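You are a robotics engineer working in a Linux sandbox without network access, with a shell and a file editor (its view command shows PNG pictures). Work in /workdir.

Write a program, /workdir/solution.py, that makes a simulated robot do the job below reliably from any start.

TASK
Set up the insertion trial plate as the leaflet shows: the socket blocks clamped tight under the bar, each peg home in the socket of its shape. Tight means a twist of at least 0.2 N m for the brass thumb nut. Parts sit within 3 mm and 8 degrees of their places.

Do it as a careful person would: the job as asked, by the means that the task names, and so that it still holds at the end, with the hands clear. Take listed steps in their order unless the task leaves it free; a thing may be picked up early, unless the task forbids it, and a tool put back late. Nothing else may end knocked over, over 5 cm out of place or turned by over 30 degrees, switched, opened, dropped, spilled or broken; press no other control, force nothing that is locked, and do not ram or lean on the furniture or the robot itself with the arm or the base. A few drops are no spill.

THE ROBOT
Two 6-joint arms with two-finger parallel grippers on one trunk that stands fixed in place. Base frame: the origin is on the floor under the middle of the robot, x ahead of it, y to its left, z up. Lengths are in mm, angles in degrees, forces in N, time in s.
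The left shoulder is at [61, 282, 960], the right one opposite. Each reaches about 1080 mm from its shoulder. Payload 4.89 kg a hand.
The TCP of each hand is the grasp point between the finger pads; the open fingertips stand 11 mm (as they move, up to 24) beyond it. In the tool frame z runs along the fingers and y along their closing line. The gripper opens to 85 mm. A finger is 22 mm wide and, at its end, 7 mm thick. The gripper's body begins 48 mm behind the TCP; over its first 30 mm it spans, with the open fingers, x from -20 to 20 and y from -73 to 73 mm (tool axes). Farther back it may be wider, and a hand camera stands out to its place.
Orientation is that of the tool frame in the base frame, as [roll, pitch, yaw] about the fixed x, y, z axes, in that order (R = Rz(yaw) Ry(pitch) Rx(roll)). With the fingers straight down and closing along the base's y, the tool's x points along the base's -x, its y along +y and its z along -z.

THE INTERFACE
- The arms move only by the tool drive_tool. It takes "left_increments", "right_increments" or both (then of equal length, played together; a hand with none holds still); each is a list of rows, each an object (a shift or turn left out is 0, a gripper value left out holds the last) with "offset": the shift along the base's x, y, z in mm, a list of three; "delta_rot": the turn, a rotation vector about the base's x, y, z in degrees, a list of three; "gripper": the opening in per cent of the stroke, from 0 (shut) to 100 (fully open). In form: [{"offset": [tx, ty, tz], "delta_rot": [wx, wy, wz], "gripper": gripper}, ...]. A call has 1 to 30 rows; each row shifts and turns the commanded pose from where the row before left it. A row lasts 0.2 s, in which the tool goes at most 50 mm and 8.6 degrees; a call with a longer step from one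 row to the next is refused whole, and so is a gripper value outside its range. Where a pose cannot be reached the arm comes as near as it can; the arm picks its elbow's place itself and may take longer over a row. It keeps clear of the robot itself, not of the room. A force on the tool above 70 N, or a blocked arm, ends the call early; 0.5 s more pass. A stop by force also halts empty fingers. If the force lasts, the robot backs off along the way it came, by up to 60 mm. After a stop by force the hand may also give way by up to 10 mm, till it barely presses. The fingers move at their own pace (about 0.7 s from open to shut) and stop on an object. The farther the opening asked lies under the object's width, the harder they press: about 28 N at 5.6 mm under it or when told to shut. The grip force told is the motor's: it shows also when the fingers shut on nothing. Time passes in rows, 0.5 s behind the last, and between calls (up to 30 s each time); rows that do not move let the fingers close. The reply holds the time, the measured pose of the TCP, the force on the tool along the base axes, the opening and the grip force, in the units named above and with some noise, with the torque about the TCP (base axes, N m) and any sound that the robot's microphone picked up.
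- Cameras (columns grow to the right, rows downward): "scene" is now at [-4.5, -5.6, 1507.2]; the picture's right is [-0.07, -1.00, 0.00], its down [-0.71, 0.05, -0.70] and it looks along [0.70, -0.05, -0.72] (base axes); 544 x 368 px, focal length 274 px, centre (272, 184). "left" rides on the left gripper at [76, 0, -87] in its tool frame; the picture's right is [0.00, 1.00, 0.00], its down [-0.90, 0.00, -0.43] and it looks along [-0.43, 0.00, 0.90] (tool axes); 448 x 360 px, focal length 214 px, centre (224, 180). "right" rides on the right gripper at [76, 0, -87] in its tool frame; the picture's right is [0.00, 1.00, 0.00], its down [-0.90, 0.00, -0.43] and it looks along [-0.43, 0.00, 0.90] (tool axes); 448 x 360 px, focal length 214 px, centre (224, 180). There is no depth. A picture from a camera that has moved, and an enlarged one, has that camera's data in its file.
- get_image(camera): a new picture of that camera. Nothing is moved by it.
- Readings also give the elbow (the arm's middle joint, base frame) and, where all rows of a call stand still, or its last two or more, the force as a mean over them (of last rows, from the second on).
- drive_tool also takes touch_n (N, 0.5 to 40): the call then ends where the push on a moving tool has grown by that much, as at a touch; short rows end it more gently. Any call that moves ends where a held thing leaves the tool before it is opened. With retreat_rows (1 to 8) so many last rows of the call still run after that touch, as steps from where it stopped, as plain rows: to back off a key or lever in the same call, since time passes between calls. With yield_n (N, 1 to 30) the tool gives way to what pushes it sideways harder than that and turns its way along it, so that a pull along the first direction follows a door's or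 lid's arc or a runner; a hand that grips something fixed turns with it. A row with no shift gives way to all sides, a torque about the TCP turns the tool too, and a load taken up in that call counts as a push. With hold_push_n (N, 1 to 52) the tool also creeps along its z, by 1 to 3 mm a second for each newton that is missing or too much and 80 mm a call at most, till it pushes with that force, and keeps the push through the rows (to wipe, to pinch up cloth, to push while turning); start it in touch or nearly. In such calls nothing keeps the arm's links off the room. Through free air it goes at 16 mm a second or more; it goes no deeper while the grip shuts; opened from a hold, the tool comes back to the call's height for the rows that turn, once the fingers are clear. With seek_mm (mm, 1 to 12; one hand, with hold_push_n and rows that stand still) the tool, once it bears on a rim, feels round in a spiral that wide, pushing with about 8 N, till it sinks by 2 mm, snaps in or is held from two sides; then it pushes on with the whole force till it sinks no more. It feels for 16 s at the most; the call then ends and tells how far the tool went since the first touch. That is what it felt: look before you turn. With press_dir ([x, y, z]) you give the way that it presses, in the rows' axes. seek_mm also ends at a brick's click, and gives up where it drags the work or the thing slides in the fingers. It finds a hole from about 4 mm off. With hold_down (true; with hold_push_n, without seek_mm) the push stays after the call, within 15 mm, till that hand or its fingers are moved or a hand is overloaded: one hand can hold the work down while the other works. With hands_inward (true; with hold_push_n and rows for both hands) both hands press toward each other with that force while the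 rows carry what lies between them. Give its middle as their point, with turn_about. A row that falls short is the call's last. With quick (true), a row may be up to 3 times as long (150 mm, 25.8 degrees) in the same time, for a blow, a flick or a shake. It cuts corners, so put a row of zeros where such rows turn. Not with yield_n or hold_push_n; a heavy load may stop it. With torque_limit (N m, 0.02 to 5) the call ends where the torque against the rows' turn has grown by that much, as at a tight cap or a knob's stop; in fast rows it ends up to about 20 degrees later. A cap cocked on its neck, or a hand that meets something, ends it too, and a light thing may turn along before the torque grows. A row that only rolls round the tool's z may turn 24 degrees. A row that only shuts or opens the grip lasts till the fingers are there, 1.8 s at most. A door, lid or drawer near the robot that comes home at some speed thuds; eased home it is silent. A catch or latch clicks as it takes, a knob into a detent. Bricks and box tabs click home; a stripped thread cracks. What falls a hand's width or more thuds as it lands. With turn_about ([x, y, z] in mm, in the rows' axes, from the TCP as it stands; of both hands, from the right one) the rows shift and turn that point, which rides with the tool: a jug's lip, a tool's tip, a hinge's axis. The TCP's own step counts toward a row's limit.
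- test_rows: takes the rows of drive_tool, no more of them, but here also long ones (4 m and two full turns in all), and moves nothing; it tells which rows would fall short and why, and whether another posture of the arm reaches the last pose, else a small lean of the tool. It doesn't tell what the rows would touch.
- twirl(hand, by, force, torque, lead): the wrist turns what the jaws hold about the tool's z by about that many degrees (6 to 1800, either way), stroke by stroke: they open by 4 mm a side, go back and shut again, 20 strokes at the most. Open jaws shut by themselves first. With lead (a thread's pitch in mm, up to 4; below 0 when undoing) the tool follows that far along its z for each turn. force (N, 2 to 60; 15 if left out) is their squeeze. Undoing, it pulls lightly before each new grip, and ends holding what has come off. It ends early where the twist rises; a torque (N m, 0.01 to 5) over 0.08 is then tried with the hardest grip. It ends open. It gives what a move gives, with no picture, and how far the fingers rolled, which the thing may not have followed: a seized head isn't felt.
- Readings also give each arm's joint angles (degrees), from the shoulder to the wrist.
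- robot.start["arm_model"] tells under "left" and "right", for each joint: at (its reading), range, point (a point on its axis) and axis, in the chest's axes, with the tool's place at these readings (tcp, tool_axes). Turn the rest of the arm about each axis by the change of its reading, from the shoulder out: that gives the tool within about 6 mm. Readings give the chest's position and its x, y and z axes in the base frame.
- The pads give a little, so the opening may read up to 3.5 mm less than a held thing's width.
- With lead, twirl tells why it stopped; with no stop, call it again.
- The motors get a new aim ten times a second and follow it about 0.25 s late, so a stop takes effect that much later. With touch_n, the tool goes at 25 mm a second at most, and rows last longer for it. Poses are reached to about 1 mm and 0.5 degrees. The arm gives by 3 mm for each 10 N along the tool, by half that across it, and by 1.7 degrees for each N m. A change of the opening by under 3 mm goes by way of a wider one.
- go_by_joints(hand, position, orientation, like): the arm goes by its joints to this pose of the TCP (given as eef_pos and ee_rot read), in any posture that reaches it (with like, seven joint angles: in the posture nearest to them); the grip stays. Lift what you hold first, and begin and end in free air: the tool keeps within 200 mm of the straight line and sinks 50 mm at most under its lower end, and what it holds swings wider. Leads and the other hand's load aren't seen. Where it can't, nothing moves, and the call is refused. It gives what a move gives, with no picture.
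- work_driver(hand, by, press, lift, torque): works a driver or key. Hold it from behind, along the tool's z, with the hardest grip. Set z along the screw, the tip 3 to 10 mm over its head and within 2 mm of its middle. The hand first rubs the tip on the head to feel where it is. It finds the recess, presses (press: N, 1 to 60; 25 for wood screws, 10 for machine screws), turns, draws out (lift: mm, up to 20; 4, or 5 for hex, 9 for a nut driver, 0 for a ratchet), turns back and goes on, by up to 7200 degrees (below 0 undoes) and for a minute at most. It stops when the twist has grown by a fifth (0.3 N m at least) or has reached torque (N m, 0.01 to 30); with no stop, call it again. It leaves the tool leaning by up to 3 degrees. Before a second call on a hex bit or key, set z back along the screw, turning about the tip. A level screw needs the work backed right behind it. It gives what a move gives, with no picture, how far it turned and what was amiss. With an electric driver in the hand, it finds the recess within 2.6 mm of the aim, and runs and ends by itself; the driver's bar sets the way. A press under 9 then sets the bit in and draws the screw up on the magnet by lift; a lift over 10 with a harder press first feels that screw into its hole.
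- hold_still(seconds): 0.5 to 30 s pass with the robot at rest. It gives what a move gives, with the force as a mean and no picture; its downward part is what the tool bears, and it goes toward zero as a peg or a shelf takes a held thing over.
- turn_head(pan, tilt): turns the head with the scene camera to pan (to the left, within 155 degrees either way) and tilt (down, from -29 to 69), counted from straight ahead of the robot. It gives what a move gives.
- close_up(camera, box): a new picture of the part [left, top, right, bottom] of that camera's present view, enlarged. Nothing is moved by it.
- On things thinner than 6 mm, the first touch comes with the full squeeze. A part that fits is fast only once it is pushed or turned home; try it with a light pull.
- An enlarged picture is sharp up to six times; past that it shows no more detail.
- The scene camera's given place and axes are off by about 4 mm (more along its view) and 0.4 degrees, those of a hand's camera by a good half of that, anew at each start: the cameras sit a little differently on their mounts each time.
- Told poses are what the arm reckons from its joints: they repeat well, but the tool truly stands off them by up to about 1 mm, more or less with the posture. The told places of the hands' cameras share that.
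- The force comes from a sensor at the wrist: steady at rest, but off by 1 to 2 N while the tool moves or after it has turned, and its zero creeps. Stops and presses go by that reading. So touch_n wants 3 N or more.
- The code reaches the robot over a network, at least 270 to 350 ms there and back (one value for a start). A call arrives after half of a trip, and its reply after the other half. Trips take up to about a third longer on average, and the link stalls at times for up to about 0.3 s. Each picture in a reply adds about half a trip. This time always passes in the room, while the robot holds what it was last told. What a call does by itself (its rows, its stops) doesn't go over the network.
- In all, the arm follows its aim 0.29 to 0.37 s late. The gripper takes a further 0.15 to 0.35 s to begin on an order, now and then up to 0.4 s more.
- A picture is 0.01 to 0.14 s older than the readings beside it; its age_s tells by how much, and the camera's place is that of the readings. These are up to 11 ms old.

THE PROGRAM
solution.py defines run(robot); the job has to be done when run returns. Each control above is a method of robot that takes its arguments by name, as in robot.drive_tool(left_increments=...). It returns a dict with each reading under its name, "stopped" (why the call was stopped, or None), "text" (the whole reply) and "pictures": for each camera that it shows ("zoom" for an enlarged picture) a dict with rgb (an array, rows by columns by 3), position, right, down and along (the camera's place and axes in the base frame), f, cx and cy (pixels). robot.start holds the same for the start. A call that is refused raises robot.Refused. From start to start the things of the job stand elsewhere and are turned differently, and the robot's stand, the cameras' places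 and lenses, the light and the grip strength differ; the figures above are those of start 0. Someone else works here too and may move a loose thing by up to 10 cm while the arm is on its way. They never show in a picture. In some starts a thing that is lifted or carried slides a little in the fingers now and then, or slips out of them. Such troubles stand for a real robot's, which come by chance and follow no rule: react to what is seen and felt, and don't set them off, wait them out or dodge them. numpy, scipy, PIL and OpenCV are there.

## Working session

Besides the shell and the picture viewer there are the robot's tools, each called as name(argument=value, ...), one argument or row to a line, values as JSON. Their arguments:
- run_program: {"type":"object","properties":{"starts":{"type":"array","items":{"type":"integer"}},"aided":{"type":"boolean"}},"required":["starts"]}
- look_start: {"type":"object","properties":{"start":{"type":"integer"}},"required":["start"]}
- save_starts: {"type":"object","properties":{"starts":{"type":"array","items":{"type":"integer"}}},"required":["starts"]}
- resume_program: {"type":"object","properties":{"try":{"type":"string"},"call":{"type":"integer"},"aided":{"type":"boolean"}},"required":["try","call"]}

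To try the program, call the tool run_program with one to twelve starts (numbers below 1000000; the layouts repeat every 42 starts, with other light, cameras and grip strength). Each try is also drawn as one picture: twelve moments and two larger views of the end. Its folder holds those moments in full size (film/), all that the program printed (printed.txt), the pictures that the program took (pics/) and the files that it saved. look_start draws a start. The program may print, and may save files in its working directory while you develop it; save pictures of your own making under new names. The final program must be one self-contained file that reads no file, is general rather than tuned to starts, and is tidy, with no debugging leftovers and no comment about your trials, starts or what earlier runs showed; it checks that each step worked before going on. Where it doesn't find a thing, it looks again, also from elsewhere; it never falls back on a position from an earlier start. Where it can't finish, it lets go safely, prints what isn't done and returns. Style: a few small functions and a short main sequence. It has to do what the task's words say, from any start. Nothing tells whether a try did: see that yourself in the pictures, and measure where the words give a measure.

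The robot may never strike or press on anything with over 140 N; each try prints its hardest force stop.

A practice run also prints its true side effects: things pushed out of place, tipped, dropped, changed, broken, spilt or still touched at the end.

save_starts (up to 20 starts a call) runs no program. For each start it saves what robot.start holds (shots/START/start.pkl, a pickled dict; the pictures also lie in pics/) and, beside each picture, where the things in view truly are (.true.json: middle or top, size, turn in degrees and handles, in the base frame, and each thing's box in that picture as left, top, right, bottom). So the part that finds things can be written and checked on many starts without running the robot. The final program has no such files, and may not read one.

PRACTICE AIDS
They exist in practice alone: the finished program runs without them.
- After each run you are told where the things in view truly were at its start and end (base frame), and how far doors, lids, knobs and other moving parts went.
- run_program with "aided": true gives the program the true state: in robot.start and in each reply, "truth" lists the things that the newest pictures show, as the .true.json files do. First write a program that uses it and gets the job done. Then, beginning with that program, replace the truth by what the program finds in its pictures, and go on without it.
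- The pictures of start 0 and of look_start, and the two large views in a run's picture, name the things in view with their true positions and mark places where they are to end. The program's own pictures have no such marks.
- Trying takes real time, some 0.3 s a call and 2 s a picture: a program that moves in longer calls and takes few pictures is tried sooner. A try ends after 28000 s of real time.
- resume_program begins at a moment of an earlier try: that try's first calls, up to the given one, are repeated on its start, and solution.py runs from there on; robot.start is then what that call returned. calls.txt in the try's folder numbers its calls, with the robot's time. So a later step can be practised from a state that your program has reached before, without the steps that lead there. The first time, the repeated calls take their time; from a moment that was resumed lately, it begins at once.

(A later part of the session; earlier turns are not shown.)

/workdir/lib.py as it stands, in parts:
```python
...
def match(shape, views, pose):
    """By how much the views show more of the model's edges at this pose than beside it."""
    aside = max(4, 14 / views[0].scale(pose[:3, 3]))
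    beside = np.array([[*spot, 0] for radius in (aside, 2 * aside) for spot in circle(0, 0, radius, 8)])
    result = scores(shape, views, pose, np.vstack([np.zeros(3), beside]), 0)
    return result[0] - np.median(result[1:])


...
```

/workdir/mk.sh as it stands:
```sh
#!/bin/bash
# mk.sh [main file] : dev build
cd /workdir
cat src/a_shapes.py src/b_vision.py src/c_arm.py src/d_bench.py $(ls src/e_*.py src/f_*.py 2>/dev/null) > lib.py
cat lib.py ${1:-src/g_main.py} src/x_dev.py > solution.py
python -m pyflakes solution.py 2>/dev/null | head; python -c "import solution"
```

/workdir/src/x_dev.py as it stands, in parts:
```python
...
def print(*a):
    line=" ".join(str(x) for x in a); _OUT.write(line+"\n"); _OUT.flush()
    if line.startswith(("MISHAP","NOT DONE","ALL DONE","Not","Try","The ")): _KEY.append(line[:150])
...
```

run_program(
  starts=[84,85,86,87,88,89,90,91],
  aided=true,
)

```text
start 84: the program ran to its end; ended at 1100 s after 470 calls; force stops 0; side effects: none; picture: runs/019_start84/film.png
truly, at the start (base frame, mm): red socket block middle [674.0, 239.0, 757.0], turned -26.0 degrees; arch peg middle [662.0, -461.0, 770.0], turned 11.0 degrees; green socket block middle [878.0, 154.0, 757.0], turned 123.0 degrees; yellow socket block middle [927.0, -23.0, 757.0], turned -87.0 degrees; keystone peg middle [805.0, -365.0, 770.0], turned 82.0 degrees; purple socket block middle [940.0, 255.0, 757.0], turned -153.0 degrees; diamond peg middle [804.0, -299.0, 770.0], turned 139.0 degrees; clamp bar middle [700.0, -123.0, 760.0], turned 81.0 degrees; brass thumb nut middle [593.0, -186.0, 747.0], turned -102.0 degrees; brass thumb nut middle [654.0, -332.0, 747.0], turned 22.0 degrees
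truly, at the end (base frame, mm): red socket block middle [756.0, 28.0, 757.0], turned -17.0 degrees; arch peg middle [855.0, 85.0, 748.0], turned 120.0 degrees; green socket block middle [845.0, 207.0, 757.0], turned 150.0 degrees; oval peg middle [785.0, -325.0, 746.0], turned 59.0 degrees; yellow socket block middle [927.0, -23.0, 757.0], turned -87.0 degrees; keystone peg middle [624.0, -137.0, 770.0], turned 17.0 degrees; purple socket block middle [755.0, -150.0, 781.0], turned -165.0 degrees; diamond peg middle [678.0, -219.0, 770.0], turned -41.0 degrees; clamp bar middle [771.0, -160.0, 758.0], turned 129.0 degrees; brass thumb nut middle [800.0, -52.0, 760.0], turned -116.0 degrees; brass thumb nut middle [654.0, -332.0, 747.0], turned 22.0 degrees; leaflet middle [1093.0, -28.0, 873.0], turned -94.0 degrees
 cpu 172 s

start 85: the program ran to its end; ended at 1066 s after 447 calls; force stops 0; side effects: none; picture: runs/019_start85/film.png
truly, at the start (base frame, mm): red socket block middle [647.0, 205.0, 757.0], turned 136.0 degrees; arch peg middle [895.0, -433.0, 770.0], turned -76.0 degrees; green socket block middle [931.0, 127.0, 757.0], turned -111.0 degrees; oval peg middle [798.0, -416.0, 774.0], turned -22.0 degrees; yellow socket block middle [888.0, 216.0, 757.0], turned -20.0 degrees; keystone peg middle [934.0, -161.0, 770.0], turned 54.0 degrees; purple socket block middle [754.0, -62.0, 757.0], turned -33.0 degrees; diamond peg middle [746.0, -184.0, 770.0], turned -81.0 degrees; clamp bar middle [686.0, -124.0, 760.0], turned -87.0 degrees; brass thumb nut middle [633.0, -222.0, 747.0], turned -128.0 degrees; brass thumb nut middle [629.0, -166.0, 747.0], turned -170.0 degrees; peg holder middle [775.0, -345.0, 749.0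], turned -72.0 degrees
truly, at the end (base frame, mm): red socket block middle [770.0, 3.0, 766.0], turned -178.0 degrees; arch peg middle [781.0, 280.0, 770.0], turned -1.0 degrees; green socket block middle [931.0, 127.0, 757.0], turned -111.0 degrees; oval peg middle [700.0, 190.0, 746.0], turned -146.0 degrees; yellow socket block middle [1019.0, 62.0, 760.0], turned 105.0 degrees; keystone peg middle [720.0, 25.0, 748.0], turned 64.0 degrees; purple socket block middle [753.0, -63.0, 757.0], turned -34.0 degrees; diamond peg middle [664.0, -150.0, 770.0], turned -90.0 degrees; clamp bar middle [753.0, 121.0, 753.0], turned -69.0 degrees; brass thumb nut middle [614.0, -312.0, 748.0], turned -136.0 degrees; brass thumb nut middle [629.0, -166.0, 747.0], turned -170.0 degrees; peg holder middle [775.0, -344.0, 749.0], turned -72.0 degrees; leaflet middle [1117.0, -167.0, 873.0], turned -97.0 degrees
 cpu 136 s

start 86: the program ran to its end; ended at 887 s after 379 calls; force stops 0; side effects: none; picture: runs/019_start86/film.png
truly, at the start (base frame, mm): red socket block middle [667.0, 434.0, 757.0], turned -39.0 degrees; arch peg middle [649.0, -20.0, 770.0], turned -141.0 degrees; green socket block middle [803.0, 503.0, 757.0], turned 71.0 degrees; yellow socket block middle [936.0, 295.0, 757.0], turned -47.0 degrees; keystone peg middle [735.0, -143.0, 770.0], turned 92.0 degrees; purple socket block middle [903.0, 447.0, 757.0], turned 102.0 degrees; diamond peg middle [691.0, -274.0, 770.0], turned 61.0 degrees; clamp bar middle [680.0, 172.0, 760.0], turned -116.0 degrees; brass thumb nut middle [713.0, -12.0, 747.0], turned -24.0 degrees; brass thumb nut middle [648.0, -131.0, 747.0], turned -36.0 degrees
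truly, at the end (base frame, mm): red socket block middle [667.0, 434.0, 757.0], turned -39.0 degrees; arch peg middle [718.0, -194.0, 749.0], turned 90.0 degrees; green socket block middle [803.0, 503.0, 757.0], turned 71.0 degrees; oval peg middle [799.0, 92.0, 782.0], turned -35.0 degrees; yellow socket block middle [697.0, -232.0, 757.0], turned -86.0 degrees; keystone peg middle [621.0, -220.0, 770.0], turned 120.0 degrees; purple socket block middle [903.0, 447.0, 757.0], turned 102.0 degrees; diamond peg middle [783.0, 388.0, 770.0], turned 81.0 degrees; clamp bar middle [680.0, 172.0, 760.0], turned -116.0 degrees; brass thumb nut middle [713.0, -12.0, 747.0], turned -24.0 degrees; leaflet middle [1103.0, 96.0, 873.0], turned -85.0 degrees
 cpu 121 s

start 87: the program ran to its end; ended at 1027 s after 461 calls; force stops 0; side effects: none; picture: runs/019_start87/film.png
truly, at the start (base frame, mm): red socket block middle [728.0, 391.0, 757.0], turned -69.0 degrees; arch peg middle [615.0, -110.0, 770.0], turned -92.0 degrees; green socket block middle [781.0, 200.0, 757.0], turned 174.0 degrees; oval peg middle [780.0, -385.0, 774.0], turned -40.0 degrees; yellow socket block middle [836.0, 321.0, 757.0], turned -121.0 degrees; keystone peg middle [713.0, -443.0, 770.0], turned 164.0 degrees; purple socket block middle [697.0, 267.0, 757.0], turned 124.0 degrees; diamond peg middle [840.0, -227.0, 770.0], turned 110.0 degrees; clamp bar middle [679.0, 51.0, 760.0], turned -94.0 degrees; brass thumb nut middle [655.0, -164.0, 747.0], turned 14.0 degrees; brass thumb nut middle [712.0, -333.0, 747.0], turned -153.0 degrees; peg holder middle [780.0, -310.0, 749.0], turned -90.0 degrees
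truly, at the end (base frame, mm): red socket block middle [752.0, 21.0, 758.0], turned -94.0 degrees; arch peg middle [719.0, -124.0, 748.0], turned -90.0 degrees; green socket block middle [781.0, 200.0, 757.0], turned 174.0 degrees; oval peg middle [793.0, -367.0, 764.0], turned -34.0 degrees; yellow socket block middle [836.0, 321.0, 757.0], turned -121.0 degrees; keystone peg middle [730.0, -261.0, 748.0], turned -177.0 degrees; purple socket block middle [697.0, 267.0, 757.0], turned 124.0 degrees; diamond peg middle [649.0, 261.0, 770.0], turned 110.0 degrees; clamp bar middle [679.0, 51.0, 760.0], turned -94.0 degrees; brass thumb nut middle [655.0, -164.0, 747.0], turned 14.0 degrees; brass thumb nut middle [620.0, -259.0, 748.0], turned -153.0 degrees
 cpu 128 s

start 88: the program ran to its end; ended at 1131 s after 527 calls; force stops 0; side effects: trial peg oval on the floor; clamp nut1 on the floor; picture: runs/019_start88/film.png
truly, at the start (base frame, mm): red socket block middle [757.0, 149.0, 757.0], turned -99.0 degrees; arch peg middle [892.0, -631.0, 770.0], turned 51.0 degrees; green socket block middle [869.0, 83.0, 757.0], turned -135.0 degrees; yellow socket block middle [800.0, 277.0, 757.0], turned -97.0 degrees; keystone peg middle [803.0, -322.0, 770.0], turned -88.0 degrees; purple socket block middle [738.0, 64.0, 757.0], turned -65.0 degrees; diamond peg middle [669.0, -428.0, 770.0], turned -91.0 degrees; clamp bar middle [759.0, -141.0, 760.0], turned -86.0 degrees; brass thumb nut middle [688.0, -195.0, 747.0], turned 3.0 degrees; brass thumb nut middle [823.0, -246.0, 747.0], turned 40.0 degrees
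truly, at the end (base frame, mm): red socket block middle [733.0, -218.0, 764.0], turned -80.0 degrees; arch peg middle [793.0, -144.0, 770.0], turned 59.0 degrees; green socket block middle [869.0, 83.0, 757.0], turned -135.0 degrees; yellow socket block middle [800.0, 277.0, 757.0], turned -97.0 degrees; keystone peg middle [777.0, -52.0, 756.0], turned -91.0 degrees; purple socket block middle [712.0, -102.0, 757.0], turned -15.0 degrees; diamond peg middle [700.0, 144.0, 770.0], turned -89.0 degrees; clamp bar middle [759.0, -141.0, 760.0], turned -86.0 degrees; brass thumb nut middle [688.0, -194.0, 748.0], turned 1.0 degrees; peg holder middle [959.0, -435.0, 749.0], turned -90.0 degrees
 cpu 105 s

start 89: the program ran to its end; ended at 946 s after 422 calls; force stops 0; side effects: none; picture: runs/019_start89/film.png
truly, at the start (base frame, mm): red socket block middle [724.0, 158.0, 757.0], turned -145.0 degrees; arch peg middle [852.0, -275.0, 770.0], turned 171.0 degrees; green socket block middle [895.0, 158.0, 757.0], turned 68.0 degrees; oval peg middle [763.0, -514.0, 774.0], turned -50.0 degrees; yellow socket block middle [740.0, -31.0, 757.0], turned -87.0 degrees; keystone peg middle [925.0, -284.0, 770.0], turned 143.0 degrees; purple socket block middle [670.0, 331.0, 757.0], turned -152.0 degrees; diamond peg middle [736.0, -138.0, 770.0], turned 11.0 degrees; clamp bar middle [945.0, -68.0, 760.0], turned 101.0 degrees; brass thumb nut middle [671.0, -228.0, 747.0], turned 38.0 degrees; brass thumb nut middle [693.0, -350.0, 747.0], turned 45.0 degrees; peg holder middle [776.0, -440.0, 749.0], turned -100.0 degrees
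truly, at the end (base frame, mm): red socket block middle [726.0, 177.0, 757.0], turned -154.0 degrees; arch peg middle [621.0, 220.0, 770.0], turned -1.0 degrees; green socket block middle [619.0, 60.0, 757.0], turned 150.0 degrees; oval peg middle [791.0, 103.0, 770.0], turned -30.0 degrees; yellow socket block middle [740.0, -30.0, 757.0], turned -88.0 degrees; keystone peg middle [925.0, -284.0, 770.0], turned 143.0 degrees; purple socket block middle [721.0, 111.0, 764.0], turned 20.0 degrees; diamond peg middle [761.0, -147.0, 770.0], turned 0.0 degrees; clamp bar middle [945.0, -68.0, 760.0], turned 101.0 degrees; brass thumb nut middle [671.0, -228.0, 748.0], turned 39.0 degrees
 cpu 111 s

start 90: the program ran to its end; ended at 886 s after 388 calls; force stops 0; side effects: none; picture: runs/019_start90/film.png
truly, at the start (base frame, mm): red socket block middle [717.0, 204.0, 757.0], turned -76.0 degrees; arch peg middle [849.0, -278.0, 770.0], turned -135.0 degrees; green socket block middle [718.0, 306.0, 757.0], turned -69.0 degrees; oval peg middle [780.0, -335.0, 774.0], turned -40.0 degrees; yellow socket block middle [821.0, 329.0, 757.0], turned -66.0 degrees; keystone peg middle [845.0, -150.0, 770.0], turned -7.0 degrees; purple socket block middle [732.0, 414.0, 757.0], turned -6.0 degrees; diamond peg middle [892.0, -187.0, 770.0], turned 47.0 degrees; clamp bar middle [671.0, -11.0, 760.0], turned -105.0 degrees; brass thumb nut middle [715.0, -314.0, 747.0], turned 13.0 degrees; brass thumb nut middle [762.0, -444.0, 747.0], turned 62.0 degrees; peg holder middle [780.0, -260.0, 749.0], turned -90.0 degrees
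truly, at the end (base frame, mm): red socket block middle [620.0, 380.0, 757.0], turned -150.0 degrees; green socket block middle [718.0, 306.0, 757.0], turned -69.0 degrees; oval peg middle [621.0, 140.0, 770.0], turned 90.0 degrees; yellow socket block middle [821.0, 329.0, 757.0], turned -66.0 degrees; keystone peg middle [731.0, 154.0, 770.0], turned -4.0 degrees; purple socket block middle [731.0, -61.0, 757.0], turned -47.0 degrees; diamond peg middle [620.0, 60.0, 770.0], turned -161.0 degrees; clamp bar middle [670.0, -11.0, 760.0], turned -105.0 degrees; brass thumb nut middle [620.0, 239.0, 748.0], turned 70.0 degrees; peg holder middle [780.0, -260.0, 749.0], turned -90.0 degrees; leaflet middle [1023.0, 184.0, 873.0], turned -82.0 degrees
 cpu 138 s

start 91: the program ran to its end; ended at 842 s after 353 calls; force stops 0; side effects: none; picture: runs/019_start91/film.png
truly, at the start (base frame, mm): red socket block middle [694.0, 292.0, 757.0], turned 110.0 degrees; arch peg middle [982.0, -343.0, 770.0], turned -83.0 degrees; green socket block middle [933.0, 141.0, 757.0], turned -19.0 degrees; oval peg middle [780.0, -435.0, 774.0], turned -40.0 degrees; yellow socket block middle [887.0, 315.0, 757.0], turned 19.0 degrees; keystone peg middle [944.0, -239.0, 770.0], turned 87.0 degrees; purple socket block middle [700.0, 97.0, 757.0], turned -116.0 degrees; diamond peg middle [756.0, -195.0, 770.0], turned -10.0 degrees; clamp bar middle [680.0, -130.0, 760.0], turned 94.0 degrees; brass thumb nut middle [737.0, -57.0, 747.0], turned 43.0 degrees; brass thumb nut middle [709.0, -443.0, 747.0], turned 9.0 degrees; peg holder middle [780.0, -360.0, 749.0], turned -90.0 degrees
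truly, at the end (base frame, mm): red socket block middle [694.0, 292.0, 757.0], turned 110.0 degrees; arch peg middle [982.0, -343.0, 770.0], turned -83.0 degrees; green socket block middle [933.0, 141.0, 757.0], turned -19.0 degrees; oval peg middle [624.0, -343.0, 770.0], turned -126.0 degrees; yellow socket block middle [887.0, 315.0, 757.0], turned 19.0 degrees; keystone peg middle [944.0, -239.0, 770.0], turned 87.0 degrees; purple socket block middle [747.0, -171.0, 757.0], turned -159.0 degrees; diamond peg middle [679.0, 398.0, 770.0], turned -78.0 degrees; clamp bar middle [680.0, -130.0, 760.0], turned 94.0 degrees; brass thumb nut middle [737.0, -57.0, 747.0], turned 43.0 degrees; brass thumb nut middle [757.0, 9.0, 748.0], turned 16.0 degrees; peg holder middle [782.0, -360.0, 749.0], turned -91.0 degrees; leaflet middle [1147.0, -43.0, 873.0], turned -86.0 degrees
 cpu 99 s
```

```bash
cd /workdir
python - <<'E'
import re,glob
for d in sorted(glob.glob('runs/019_start*')):
    s=d[-2:];cur=''
    for l in open(d+'/dev.txt'):
        l=l.strip()
        if l.startswith('DROP'):
            m=re.match(r'DROP (.*?) \[(.*?)\] (.*)',l); at=[float(x) for x in m[2].split()]; T=eval(m[3])
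            t=min(T,key=lambda t:(t[0][0]-at[0])**2+(t[0][1]-at[1])**2) if T else None
            cur='%s %s '%(s,m[1][:9])+('d%.0f z%.0f tilt%s'%(((t[0][0]-at[0])**2+(t[0][1]-at[1])**2)**.5,t[0][2]-740,t[2]) if t else 'none')
        if l.startswith('RESULT'):
            print(cur or s,'|',' '.join(l.split()[2 if cur else 1:])[:75]); cur=''
E
```

```text
84 oval peg d43 z6 tilt90 | peg mishap no grasp takes the oval peg where it has to go
84 bar d69 z18 tilt86 | mishap no grasp takes the bar where it has to go
84 left nut d57 z20 tilt0 | nut upright
84 diamond p d61 z19 tilt83 | peg stood
84 arch peg d64 z8 tilt90 | peg mishap the left arm was stopped: stopped in row 3 (left hand): the held
84 purple bl d55 z41 tilt5 | block mishap the purple block isn't where it was
84 keystone  d23 z8 tilt90 | peg stood
84 red block d8 z17 tilt0 | block upright
85 bar d66 z14 tilt106 | mishap the bar isn't where it was
85 keystone  d50 z30 tilt0 | peg upright
85 oval peg d30 z6 tilt90 | peg mishap the left hand was stopped: stopped in row 6 (left hand): the for
85 | left nut mishap the left nut isn't where it should be
85 arch peg d116 z8 tilt90 | peg stood
85 red block d56 z25 tilt46 | block mishap no grasp takes the red block where it has to go
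85 yellow bl d217 z20 tilt90 | block mishap no grasp takes the yellow block where it has to go
85 diamond p d28 z30 tilt0 | peg upright
86 yellow bl d64 z31 tilt90 | block stood
86 oval peg d1 z42 tilt0 | peg upright
86 | bar mishap no grasp takes the bar where it has to go
86 keystone  d94 z8 tilt90 | peg stood
86 yellow bl d56 z17 tilt0 | block upright
86 arch peg d50 z9 tilt90 | peg mishap the arch peg isn't where it should be
86 left nut d141 z7 tilt0 | nut upright
86 diamond p d96 z8 tilt90 | peg stood
87 keystone  d40 z8 tilt90 | peg mishap the keystone peg isn't where it should be
87 red block d57 z26 tilt90 | block mishap the fingers missed the red block
87 left nut d95 z13 tilt90 | nut stood
87 arch peg d121 z9 tilt90 | peg mishap the arch peg isn't where it was
87 | oval peg mishap the right arm was stopped: stopped in row 8 (right hand): t
87 diamond p d66 z30 tilt0 | peg upright
87 red block d43 z18 tilt138 | block mishap the left hand was stopped: stopped in row 28 (left hand): the 
87 | bar mishap no grasp takes the bar where it has to go
88 arch peg d58 z30 tilt0 | peg upright
88 keystone  d50 z16 tilt74 | peg upright
88 diamond p d60 z30 tilt0 | peg upright
88 purple bl d14 z17 tilt0 | block upright
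88 | bar mishap no grasp takes the bar where it has to go
88 left nut d21 z8 tilt180 | nut mishap the left nut isn't where it was
88 red block d12 z24 tilt14 | block mishap the red block isn't where it should be
88 oval peg d52 z6 tilt90 | peg mishap the oval peg isn't where it was
89 | bar mishap no grasp takes the bar where it has to go
89 green blo d15 z26 tilt18 | block stood
89 left nut d11 z14 tilt135 | nut mishap no grasp takes the left nut where it has to go
89 oval peg d66 z30 tilt0 | peg upright
89 diamond p d48 z30 tilt0 | peg upright
89 | keystone peg mishap the keystone peg isn't where it was
89 arch peg d57 z8 tilt90 | peg stood
89 purple bl d76 z24 tilt15 | block upright
90 red block d53 z20 tilt90 | block stood
90 left nut d59 z8 tilt180 | nut stood
90 purple bl d77 z17 tilt0 | block upright
90 | bar mishap no grasp takes the bar where it has to go
90 oval peg d43 z8 tilt94 | peg stood
90 keystone  d26 z30 tilt0 | peg upright
90 arch peg d34 z8 tilt90 | peg stood
90 diamond p d17 z8 tilt90 | peg stood
91 | arch peg mishap no grasp takes the arch peg where it has to go
91 | purple block mishap the purple block isn't where it should be
91 oval peg d65 z6 tilt90 | peg stood
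91 diamond p d85 z8 tilt90 | peg stood
91 | bar mishap no grasp takes the bar where it has to go
91 left nut d84 z8 tilt0 | nut upright
91 | keystone peg mishap no grasp takes the keystone peg where it has to go
91 purple bl d11 z17 tilt0 | block upright
```

```bash
cd /workdir && ls && cat mk.sh && wc -l src/*.py && cat src/a_shapes.py
```

```text
lib.py
mk.sh
pics
runs
shots
solution.py
src
start0
tools
#!/bin/bash
# mk.sh [main file] : dev build
cd /workdir
cat src/a_shapes.py src/b_vision.py src/c_arm.py src/d_bench.py $(ls src/e_*.py src/f_*.py 2>/dev/null) > lib.py
cat lib.py ${1:-src/g_main.py} src/x_dev.py > solution.py
python -m pyflakes solution.py 2>/dev/null | head; python -c "import solution"
  318 src/a_shapes.py
  227 src/b_vision.py
  156 src/c_arm.py
  301 src/d_bench.py
  140 src/e_plan.py
  263 src/f_work.py
   17 src/g_main.py
   23 src/x1.py
   34 src/x2.py
   24 src/x3.py
   42 src/x4.py
    8 src/x5.py
   16 src/x6.py
   42 src/x7.py
   37 src/x_core.py
   60 src/x_dev.py
 1708 total
"""Sets up the insertion trial plate: socket blocks, clamp bar, thumb nuts, pegs.

Parts are found by matching the edges of their models to pictures: roughly with
the head camera, then closely with a hand camera. Lengths are in mm, angles in
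degrees; a pose is a 4 x 4 matrix in the base frame.
"""
from dataclasses import dataclass, field
from functools import cache, cached_property
from itertools import product
from operator import itemgetter

import cv2
import numpy as np
from scipy.ndimage import maximum_filter
from scipy.spatial.transform import Rotation

# ------------------------------------------------------------------ poses

X, Y, Z = np.eye(3)


def shift(*offset):
    pose = np.eye(4)
    pose[:3, 3] = np.ravel(offset)
    return pose


def turn(rotvec):
    pose = np.eye(4)
    pose[:3, :3] = Rotation.from_rotvec(rotvec, degrees=True).as_matrix()
    return pose


def frame(origin, y_axis, z_axis):
    pose = shift(origin)
    pose[:3, :3] = np.column_stack([np.cross(y_axis, z_axis), y_axis, z_axis])
    return pose


def apply(pose, points):
    return np.asarray(points) @ pose[:3, :3].T + pose[:3, 3]


def raised(pose, height):
    return shift(0, 0, height) @ pose


def turn_about(pose, rotvec, point):
    return shift(point) @ turn(rotvec) @ shift(-np.asarray(point)) @ pose


def rotvec_between(start, end):
    return Rotation.from_matrix(end[:3, :3] @ start[:3, :3].T).as_rotvec(degrees=True)


def angle_between(start, end):
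    return np.linalg.norm(rotvec_between(start, end))


def unit(vectors):
    return vectors / np.maximum(np.linalg.norm(vectors, axis=-1, keepdims=True), 1e-9)


def grid(*axes):
    return np.stack(np.meshgrid(*axes, indexing="ij"), -1).reshape(-1, len(axes))


def span(half, step):
    return np.arange(-int(half / step), int(half / step) + 1) * float(step)


inv, first = np.linalg.inv, itemgetter(0)

# ------------------------------------------------------------------ models


def rectangle(x0, x1, y0, y1):
    return np.array([(x0, y0), (x1, y0), (x1, y1), (x0, y1)], float)


def arc(x, y, radius, start, end, pieces):
    angles = np.radians(np.linspace(start, end, pieces + 1))
    return np.column_stack([x + radius * np.cos(angles), y + radius * np.sin(angles)])


def circle(x, y, radius, pieces=24):
    return arc(x, y, radius / np.cos(np.pi / pieces), 0, 360, pieces)[:-1]


def side_normals(outline):
    along = unit(np.roll(outline, -1, 0) - outline)
    return np.column_stack([along[:, 1], -along[:, 0], np.zeros(len(outline))])


def grown(outline, by):
    after = side_normals(outline)[:, :2]
    before = np.roll(after, 1, 0)
    return outline + by * (before + after) / (1 + (before * after).sum(1, keepdims=True))


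def edge(start, end, face_a, face_b, step, smooth=False):
    """Samples of an edge: point, direction, the normals of its two faces, smoothness."""
    start, end = np.array(start, float), np.array(end, float)
    count = max(1, round(np.linalg.norm(end - start) / step))
    points = start + np.outer((np.arange(count) + 0.5) / count, end - start)
    return np.column_stack([points, np.tile([*unit(end - start), *face_a, *face_b, smooth], (count, 1))])


def rim(outline, z, step, up=1, inner=0, outer=0):
    """A level loop of edges; inner and outer tell how far the faces beside it lean outward."""
    def face(side, lean):
        return np.sin(np.radians(lean)) * side + np.cos(np.radians(lean)) * up * Z
    return np.vstack([edge([*a, z], [*b, z], face(side, inner), face(side, outer), step)
                      for a, b, side in zip(outline, np.roll(outline, -1, 0), side_normals(outline))])


def prism_edges(outline, z0, z1, step, chamfer=0.0):
    sides = side_normals(outline)
    edges = [edge([*corner, z0 + chamfer], [*corner, z1 - chamfer], a, b, 1.5 * step, a @ b > 0.8)
             for corner, a, b in zip(outline, np.roll(sides, 1, 0), sides)]
    for z, up in ((z0, -1), (z1, 1)):
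        edges.append(rim(outline, z - up * chamfer, step, up, 45 if chamfer else 0, 90))
        if chamfer:
            edges.append(rim(grown(outline, -chamfer), z, step, up, 0, 45))
    return np.vstack(edges)


class Prism:
    """A convex solid between two heights."""

    def __init__(self, outline, z0, z1):
        sides = side_normals(outline)
        self.normals = np.vstack([sides, Z, -Z])
        self.limits = np.append((sides[:, :2] * outline).sum(1), [z1, -z0])
        self.corners = np.array([[*corner, z] for z in (z0, z1) for corner in outline])

    def distance(self, points):
        return (points @ self.normals.T - self.limits).max(-1)

    def crossing(self, starts, ends, skin=0.0):
        """The shares of the way from each start to its end at which that line enters and leaves it."""
        room = self.limits - skin - starts @ self.normals.T
        rate = (ends - starts) @ self.normals.T + 1e-9
        return np.where(rate < 0, room / rate, 0).max(-1).clip(0), np.where(rate > 0, room / rate, 1).min(-1)


@dataclass(eq=False)
class Shape:
    edges: np.ndarray
    solids: list
    grips: list = field(default_factory=list)   # (point, closing direction, width)
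    twins: list = field(default_factory=lambda: [np.eye(4)])   # turns that leave it the same
    fallen: list = field(default_factory=list)  # turns that lay it on another face
    rough_grips: list = field(default_factory=list)     # only good for standing it up

    @property
    def corners(self):
        return np.vstack([solid.corners for solid in self.solids])

    def middle(self, pose):
        corners = apply(pose, self.corners)
        return (corners.min(0) + corners.max(0)) / 2

    def radius(self, pose):
        """How far it spreads around its middle, seen from above."""
        return np.linalg.norm((apply(pose, self.corners) - self.middle(pose))[:, :2], axis=1).max()

    def symmetry(self, pose):
        """How often it looks the same in a full turn about the vertical."""
        return sum((pose @ twin @ inv(pose))[2, 2] > 0.99 for twin in self.twins)

    def nearest_twin(self, pose, like):
        return min((pose @ twin for twin in self.twins), key=lambda twin: angle_between(twin, like))

    def resting(self, attitude):
        """The pose, turned by attitude, with the middle over the origin and the foot at z = 0."""
        corners = apply(attitude, self.corners)
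        low, high = corners.min(0), corners.max(0)
        return shift(-(low[0] + high[0]) / 2, -(low[1] + high[1]) / 2, -low[2]) @ attitude


TABLE_Z = 740.0
PLATE_HEIGHT, POCKET_DEPTH = 12.0, 6.0
POCKET_YS, POCKET_X = (96, 32, -32, -96), 4.0
STUD_YS, STUD_X, STUD_HEIGHT = (146, -146), 27.0, 35.0
BLOCK_HEIGHT, TONGUE_HEIGHT, SOCKET_DEPTH = 34.0, 14.0, 26.0
BAR_HEIGHT, NUT_HEIGHT, PEG_LENGTH = 12.0, 15.0, 60.0
THREAD_PITCH, THREAD_START = 1.0, 5.9   # a nut meets the thread this far above the bar
GAP = 5.0   # between each open finger and the part
HALF_TURN = turn(180 * Z)
SECTIONS = {
    "arch": np.vstack([[(-8.5, -9), (8.5, -9)], arc(0, 0.5, 8.5, 0, 180, 8)]),
    "oval": np.vstack([arc(6, 0, 6, -90, 90, 6), arc(-6, 0, 6, 90, 270, 6)]),
    "keystone": np.array([(-6, -8), (6, -8), (11, 8), (-11, 8)], float),
    "diamond": np.array([(14, 0), (0, 10), (-14, 0), (0, -10)], float),
}
LEAFLET_ORDER = (("red", "arch"), ("green", "oval"), ("yellow", "keystone"), ("purple", "diamond"))


def plate_shape():
    """Its origin is the middle of the top face; the studs stand on the +x side."""
    outline = rectangle(-49, 49, -162, 162)
    edges = [rim(outline, 0, 3)]
    edges += [rim(rectangle(POCKET_X - 32.45, POCKET_X + 32.45, y - 21.45, y + 21.45), 0, 3) for y in POCKET_YS]
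    edges += [rim(circle(x, y, 4, 12), 0, 3) for x in (-1, -35) for y in STUD_YS]
    edges += [edge([*corner, 6], [*corner, STUD_HEIGHT - 2], a, b, 3, True) for y in STUD_YS
              for ring in [circle(STUD_X, y, 2.98)]
              for corner, a, b in zip(ring, np.roll(side_normals(ring), 1, 0), side_normals(ring))]
    studs = [Prism(circle(STUD_X, y, 3, 8), 0, STUD_HEIGHT) for y in STUD_YS]
    return Shape(np.vstack(edges), [Prism(outline, -PLATE_HEIGHT, 0)] + studs)


def block_shape(section):
    """Its origin lies under the socket; the tongue points along +y."""
    tower, tongue = rectangle(-20, 20, -20, 20), rectangle(-20, 20, 20, 42)
    edges = np.vstack([prism_edges(grown(tower, -0.35), 0.5, BLOCK_HEIGHT - 0.1, 3),
                       prism_edges(grown(tongue, -0.4), 0.5, TONGUE_HEIGHT - 0.1, 3)])
    seam = (abs(edges[:, 1] - 20) < 0.5) & (edges[:, 2] < TONGUE_HEIGHT)
    edges = np.vstack([edges[~seam], rim(grown(section, 1.38), BLOCK_HEIGHT, 2)])
    return Shape(edges, [Prism(tower, 0, BLOCK_HEIGHT), Prism(tongue, 0, TONGUE_HEIGHT)],
                 grips=[((0, 0, 22), X, 40), ((0, 0, 24), Y, 40)],
                 fallen=[turn(90 * Y), turn(-90 * Y), turn(90 * X), turn(180 * Y)])


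def peg_shape(section):
    sides = side_normals(section)
    lengths = np.linalg.norm(np.roll(section, -1, 0) - section, axis=1)
    flats = sides[lengths > 8]
    grips = [((0, 0, 48), a, np.ptp(section @ a[:2])) for i, a in enumerate(flats)
             if (flats[i + 1:] @ a < -0.999).any()]
    same = all(np.linalg.norm(section + corner, axis=1).min() < 0.01 for corner in section)
    twins = [np.eye(4), HALF_TURN] if same else [np.eye(4)]
    twins += [shift(0, 0, PEG_LENGTH) @ turn(180 * Y) @ twin for twin in twins]
    faces = [side for side in flats if side[0] > -0.01 and (side[1] > -0.01 or not same)]
    rough_grips = [(across * (width.max() + width.min()) / 2 + 34 * Z, across, np.ptp(width))
                   for across in np.cross(Z, faces) for width in [section @ across[:2]]]
    return Shape(prism_edges(section, 0.1, PEG_LENGTH - 0.1, 2, chamfer=1.0), [Prism(section, 0, PEG_LENGTH)],
                 grips, twins, [inv(frame([0, 0, 0], Z, -side)) for side in faces], rough_grips)


def bar_shape():
    beam, handle = rectangle(-158, 158, -7.5, 7.5), rectangle(-22, 22, -7, 7)
    edges = [prism_edges(grown(beam, -0.25), 0.2, BAR_HEIGHT - 0.25, 4),
             prism_edges(grown(handle, -0.3), BAR_HEIGHT, 39.8, 2)]
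    edges += [rim(circle(x, 0, 3.5, 8), BAR_HEIGHT, 3) for x in STUD_YS]
    return Shape(np.vstack(edges), [Prism(beam, 0, BAR_HEIGHT), Prism(handle, BAR_HEIGHT, 40)],
                 grips=[((0, 0, 33), Y, 14)], twins=[np.eye(4), HALF_TURN],
                 fallen=[turn(90 * X)], rough_grips=[((0, 0, 24), X, 44)])


def nut_shape():
    head, hub = circle(0, 0, 12.4, 32), circle(0, 0, 7.1, 16)
    edges = [prism_edges(head, 5, NUT_HEIGHT, 2.5), prism_edges(hub, 0, 5, 2.5),
             rim(circle(0, 0, 3.8, 16), NUT_HEIGHT, 2), rim(circle(0, 0, 3.8, 16), 0, 2, up=-1)]
    return Shape(np.vstack(edges), [Prism(circle(0, 0, 12.4, 12), 5, NUT_HEIGHT), Prism(circle(0, 0, 7, 8), 0, 5)],
                 grips=[((0, 0, 7.5), X, 25)], twins=[turn(a * Z) for a in range(0, 360, 30)],
                 fallen=[turn(180 * X), turn(90 * X)])


def holder_shape():
    flange, body = rectangle(-106, 106, -25, 25), rectangle(-100, 100, -20, 20)
    edges = [prism_edges(flange, 0, 3, 6), prism_edges(body, 3, 18, 6)]
    return Shape(np.vstack(edges), [Prism(flange, 0, 3), Prism(body, 0, 18)], twins=[np.eye(4), HALF_TURN])


def leaflet_shape():
    """The sheet, with a margin, and the room behind it; the origin is the middle of its foot."""
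    outline = rectangle(-6, 150, -222, 222)
    return Shape(prism_edges(outline, 0, 305, 10), [Prism(outline, -70, 305)])


def any_peg_shape():
    """A round rod that looks enough like every peg to spot one."""
    section = circle(0, 0, 10, 12)
    return Shape(prism_edges(section, 0, PEG_LENGTH, 3), [Prism(section, 0, PEG_LENGTH)])


def pad_marks():
    """The light side faces of the fully open finger pads, in the tool frame."""
    edges = []
    for side in (-1, 1):
        inner, outer, back = side * 44.27, side * 49.38, side * 42.79
        edges += [edge([11, y, -23], [11, y, 4], X, X, 1) for y in (inner, outer)]
        edges += [edge([11, inner + side, z], [11, outer - side, z], X, X, 0.25) for z in (-25.45, 8.6)]
        edges.append(edge([-11, back, -18], [-11, back, 2], X, X, 1))
    return Shape(np.vstack(edges), [])


PLATE, BAR, NUT = plate_shape(), bar_shape(), nut_shape()
HOLDER, LEAFLET, ANY_PEG, PADS = holder_shape(), leaflet_shape(), any_peg_shape(), pad_marks()
BLOCKS = {colour: block_shape(SECTIONS[name]) for colour, name in LEAFLET_ORDER}
PEGS = {name: peg_shape(section) for name, section in SECTIONS.items()}


def fingertip(opening):
    """How far the fingertips stand beyond the TCP; they swing on an arc."""
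    return np.sqrt(57.15 ** 2 - (opening / 2 - 5.7) ** 2) - 32.7


def hand_solids(opening, tip):
    """The fingers, the body, the camera and the wrist, in the tool frame."""
    half, wide = opening / 2, min(opening / 2 + 50, 74)
    finger = [(11, 7.5, 8, 0), (11, 15, 35, 8), (20, 19, 47, 35), (20, min(36, 74 - half), 62, 47)]
    solids = [Prism(rectangle(-x, x, half, half + y) * side, tip - z0, tip - z1)
              for x, y, z0, z1 in finger for side in (1, -1)]
    return solids + [Prism(rectangle(-20, 20, -wide, wide), -78, -48), Prism(rectangle(-40, 40, -70, 70), -150, -78),
                     Prism(rectangle(40, 102, -28, 28), -125, -70), Prism(rectangle(-50, 50, -50, 50), -300, -150)]


@cache
def hand_points(width):
    """Points all through the hand, with its fingers ready to grip this width."""
    points = []
    for solid in hand_solids(width + 2 * GAP, fingertip(width)):
        low, high = solid.corners.min(0), solid.corners.max(0)
        step = 5 if high[2] > -20 else 11 if high[2] > -140 else 50
        points.append(grid(*(np.linspace(a, b, int((b - a) / step) + 2) for a, b in zip(low, high))))
    return np.vstack(points)
```

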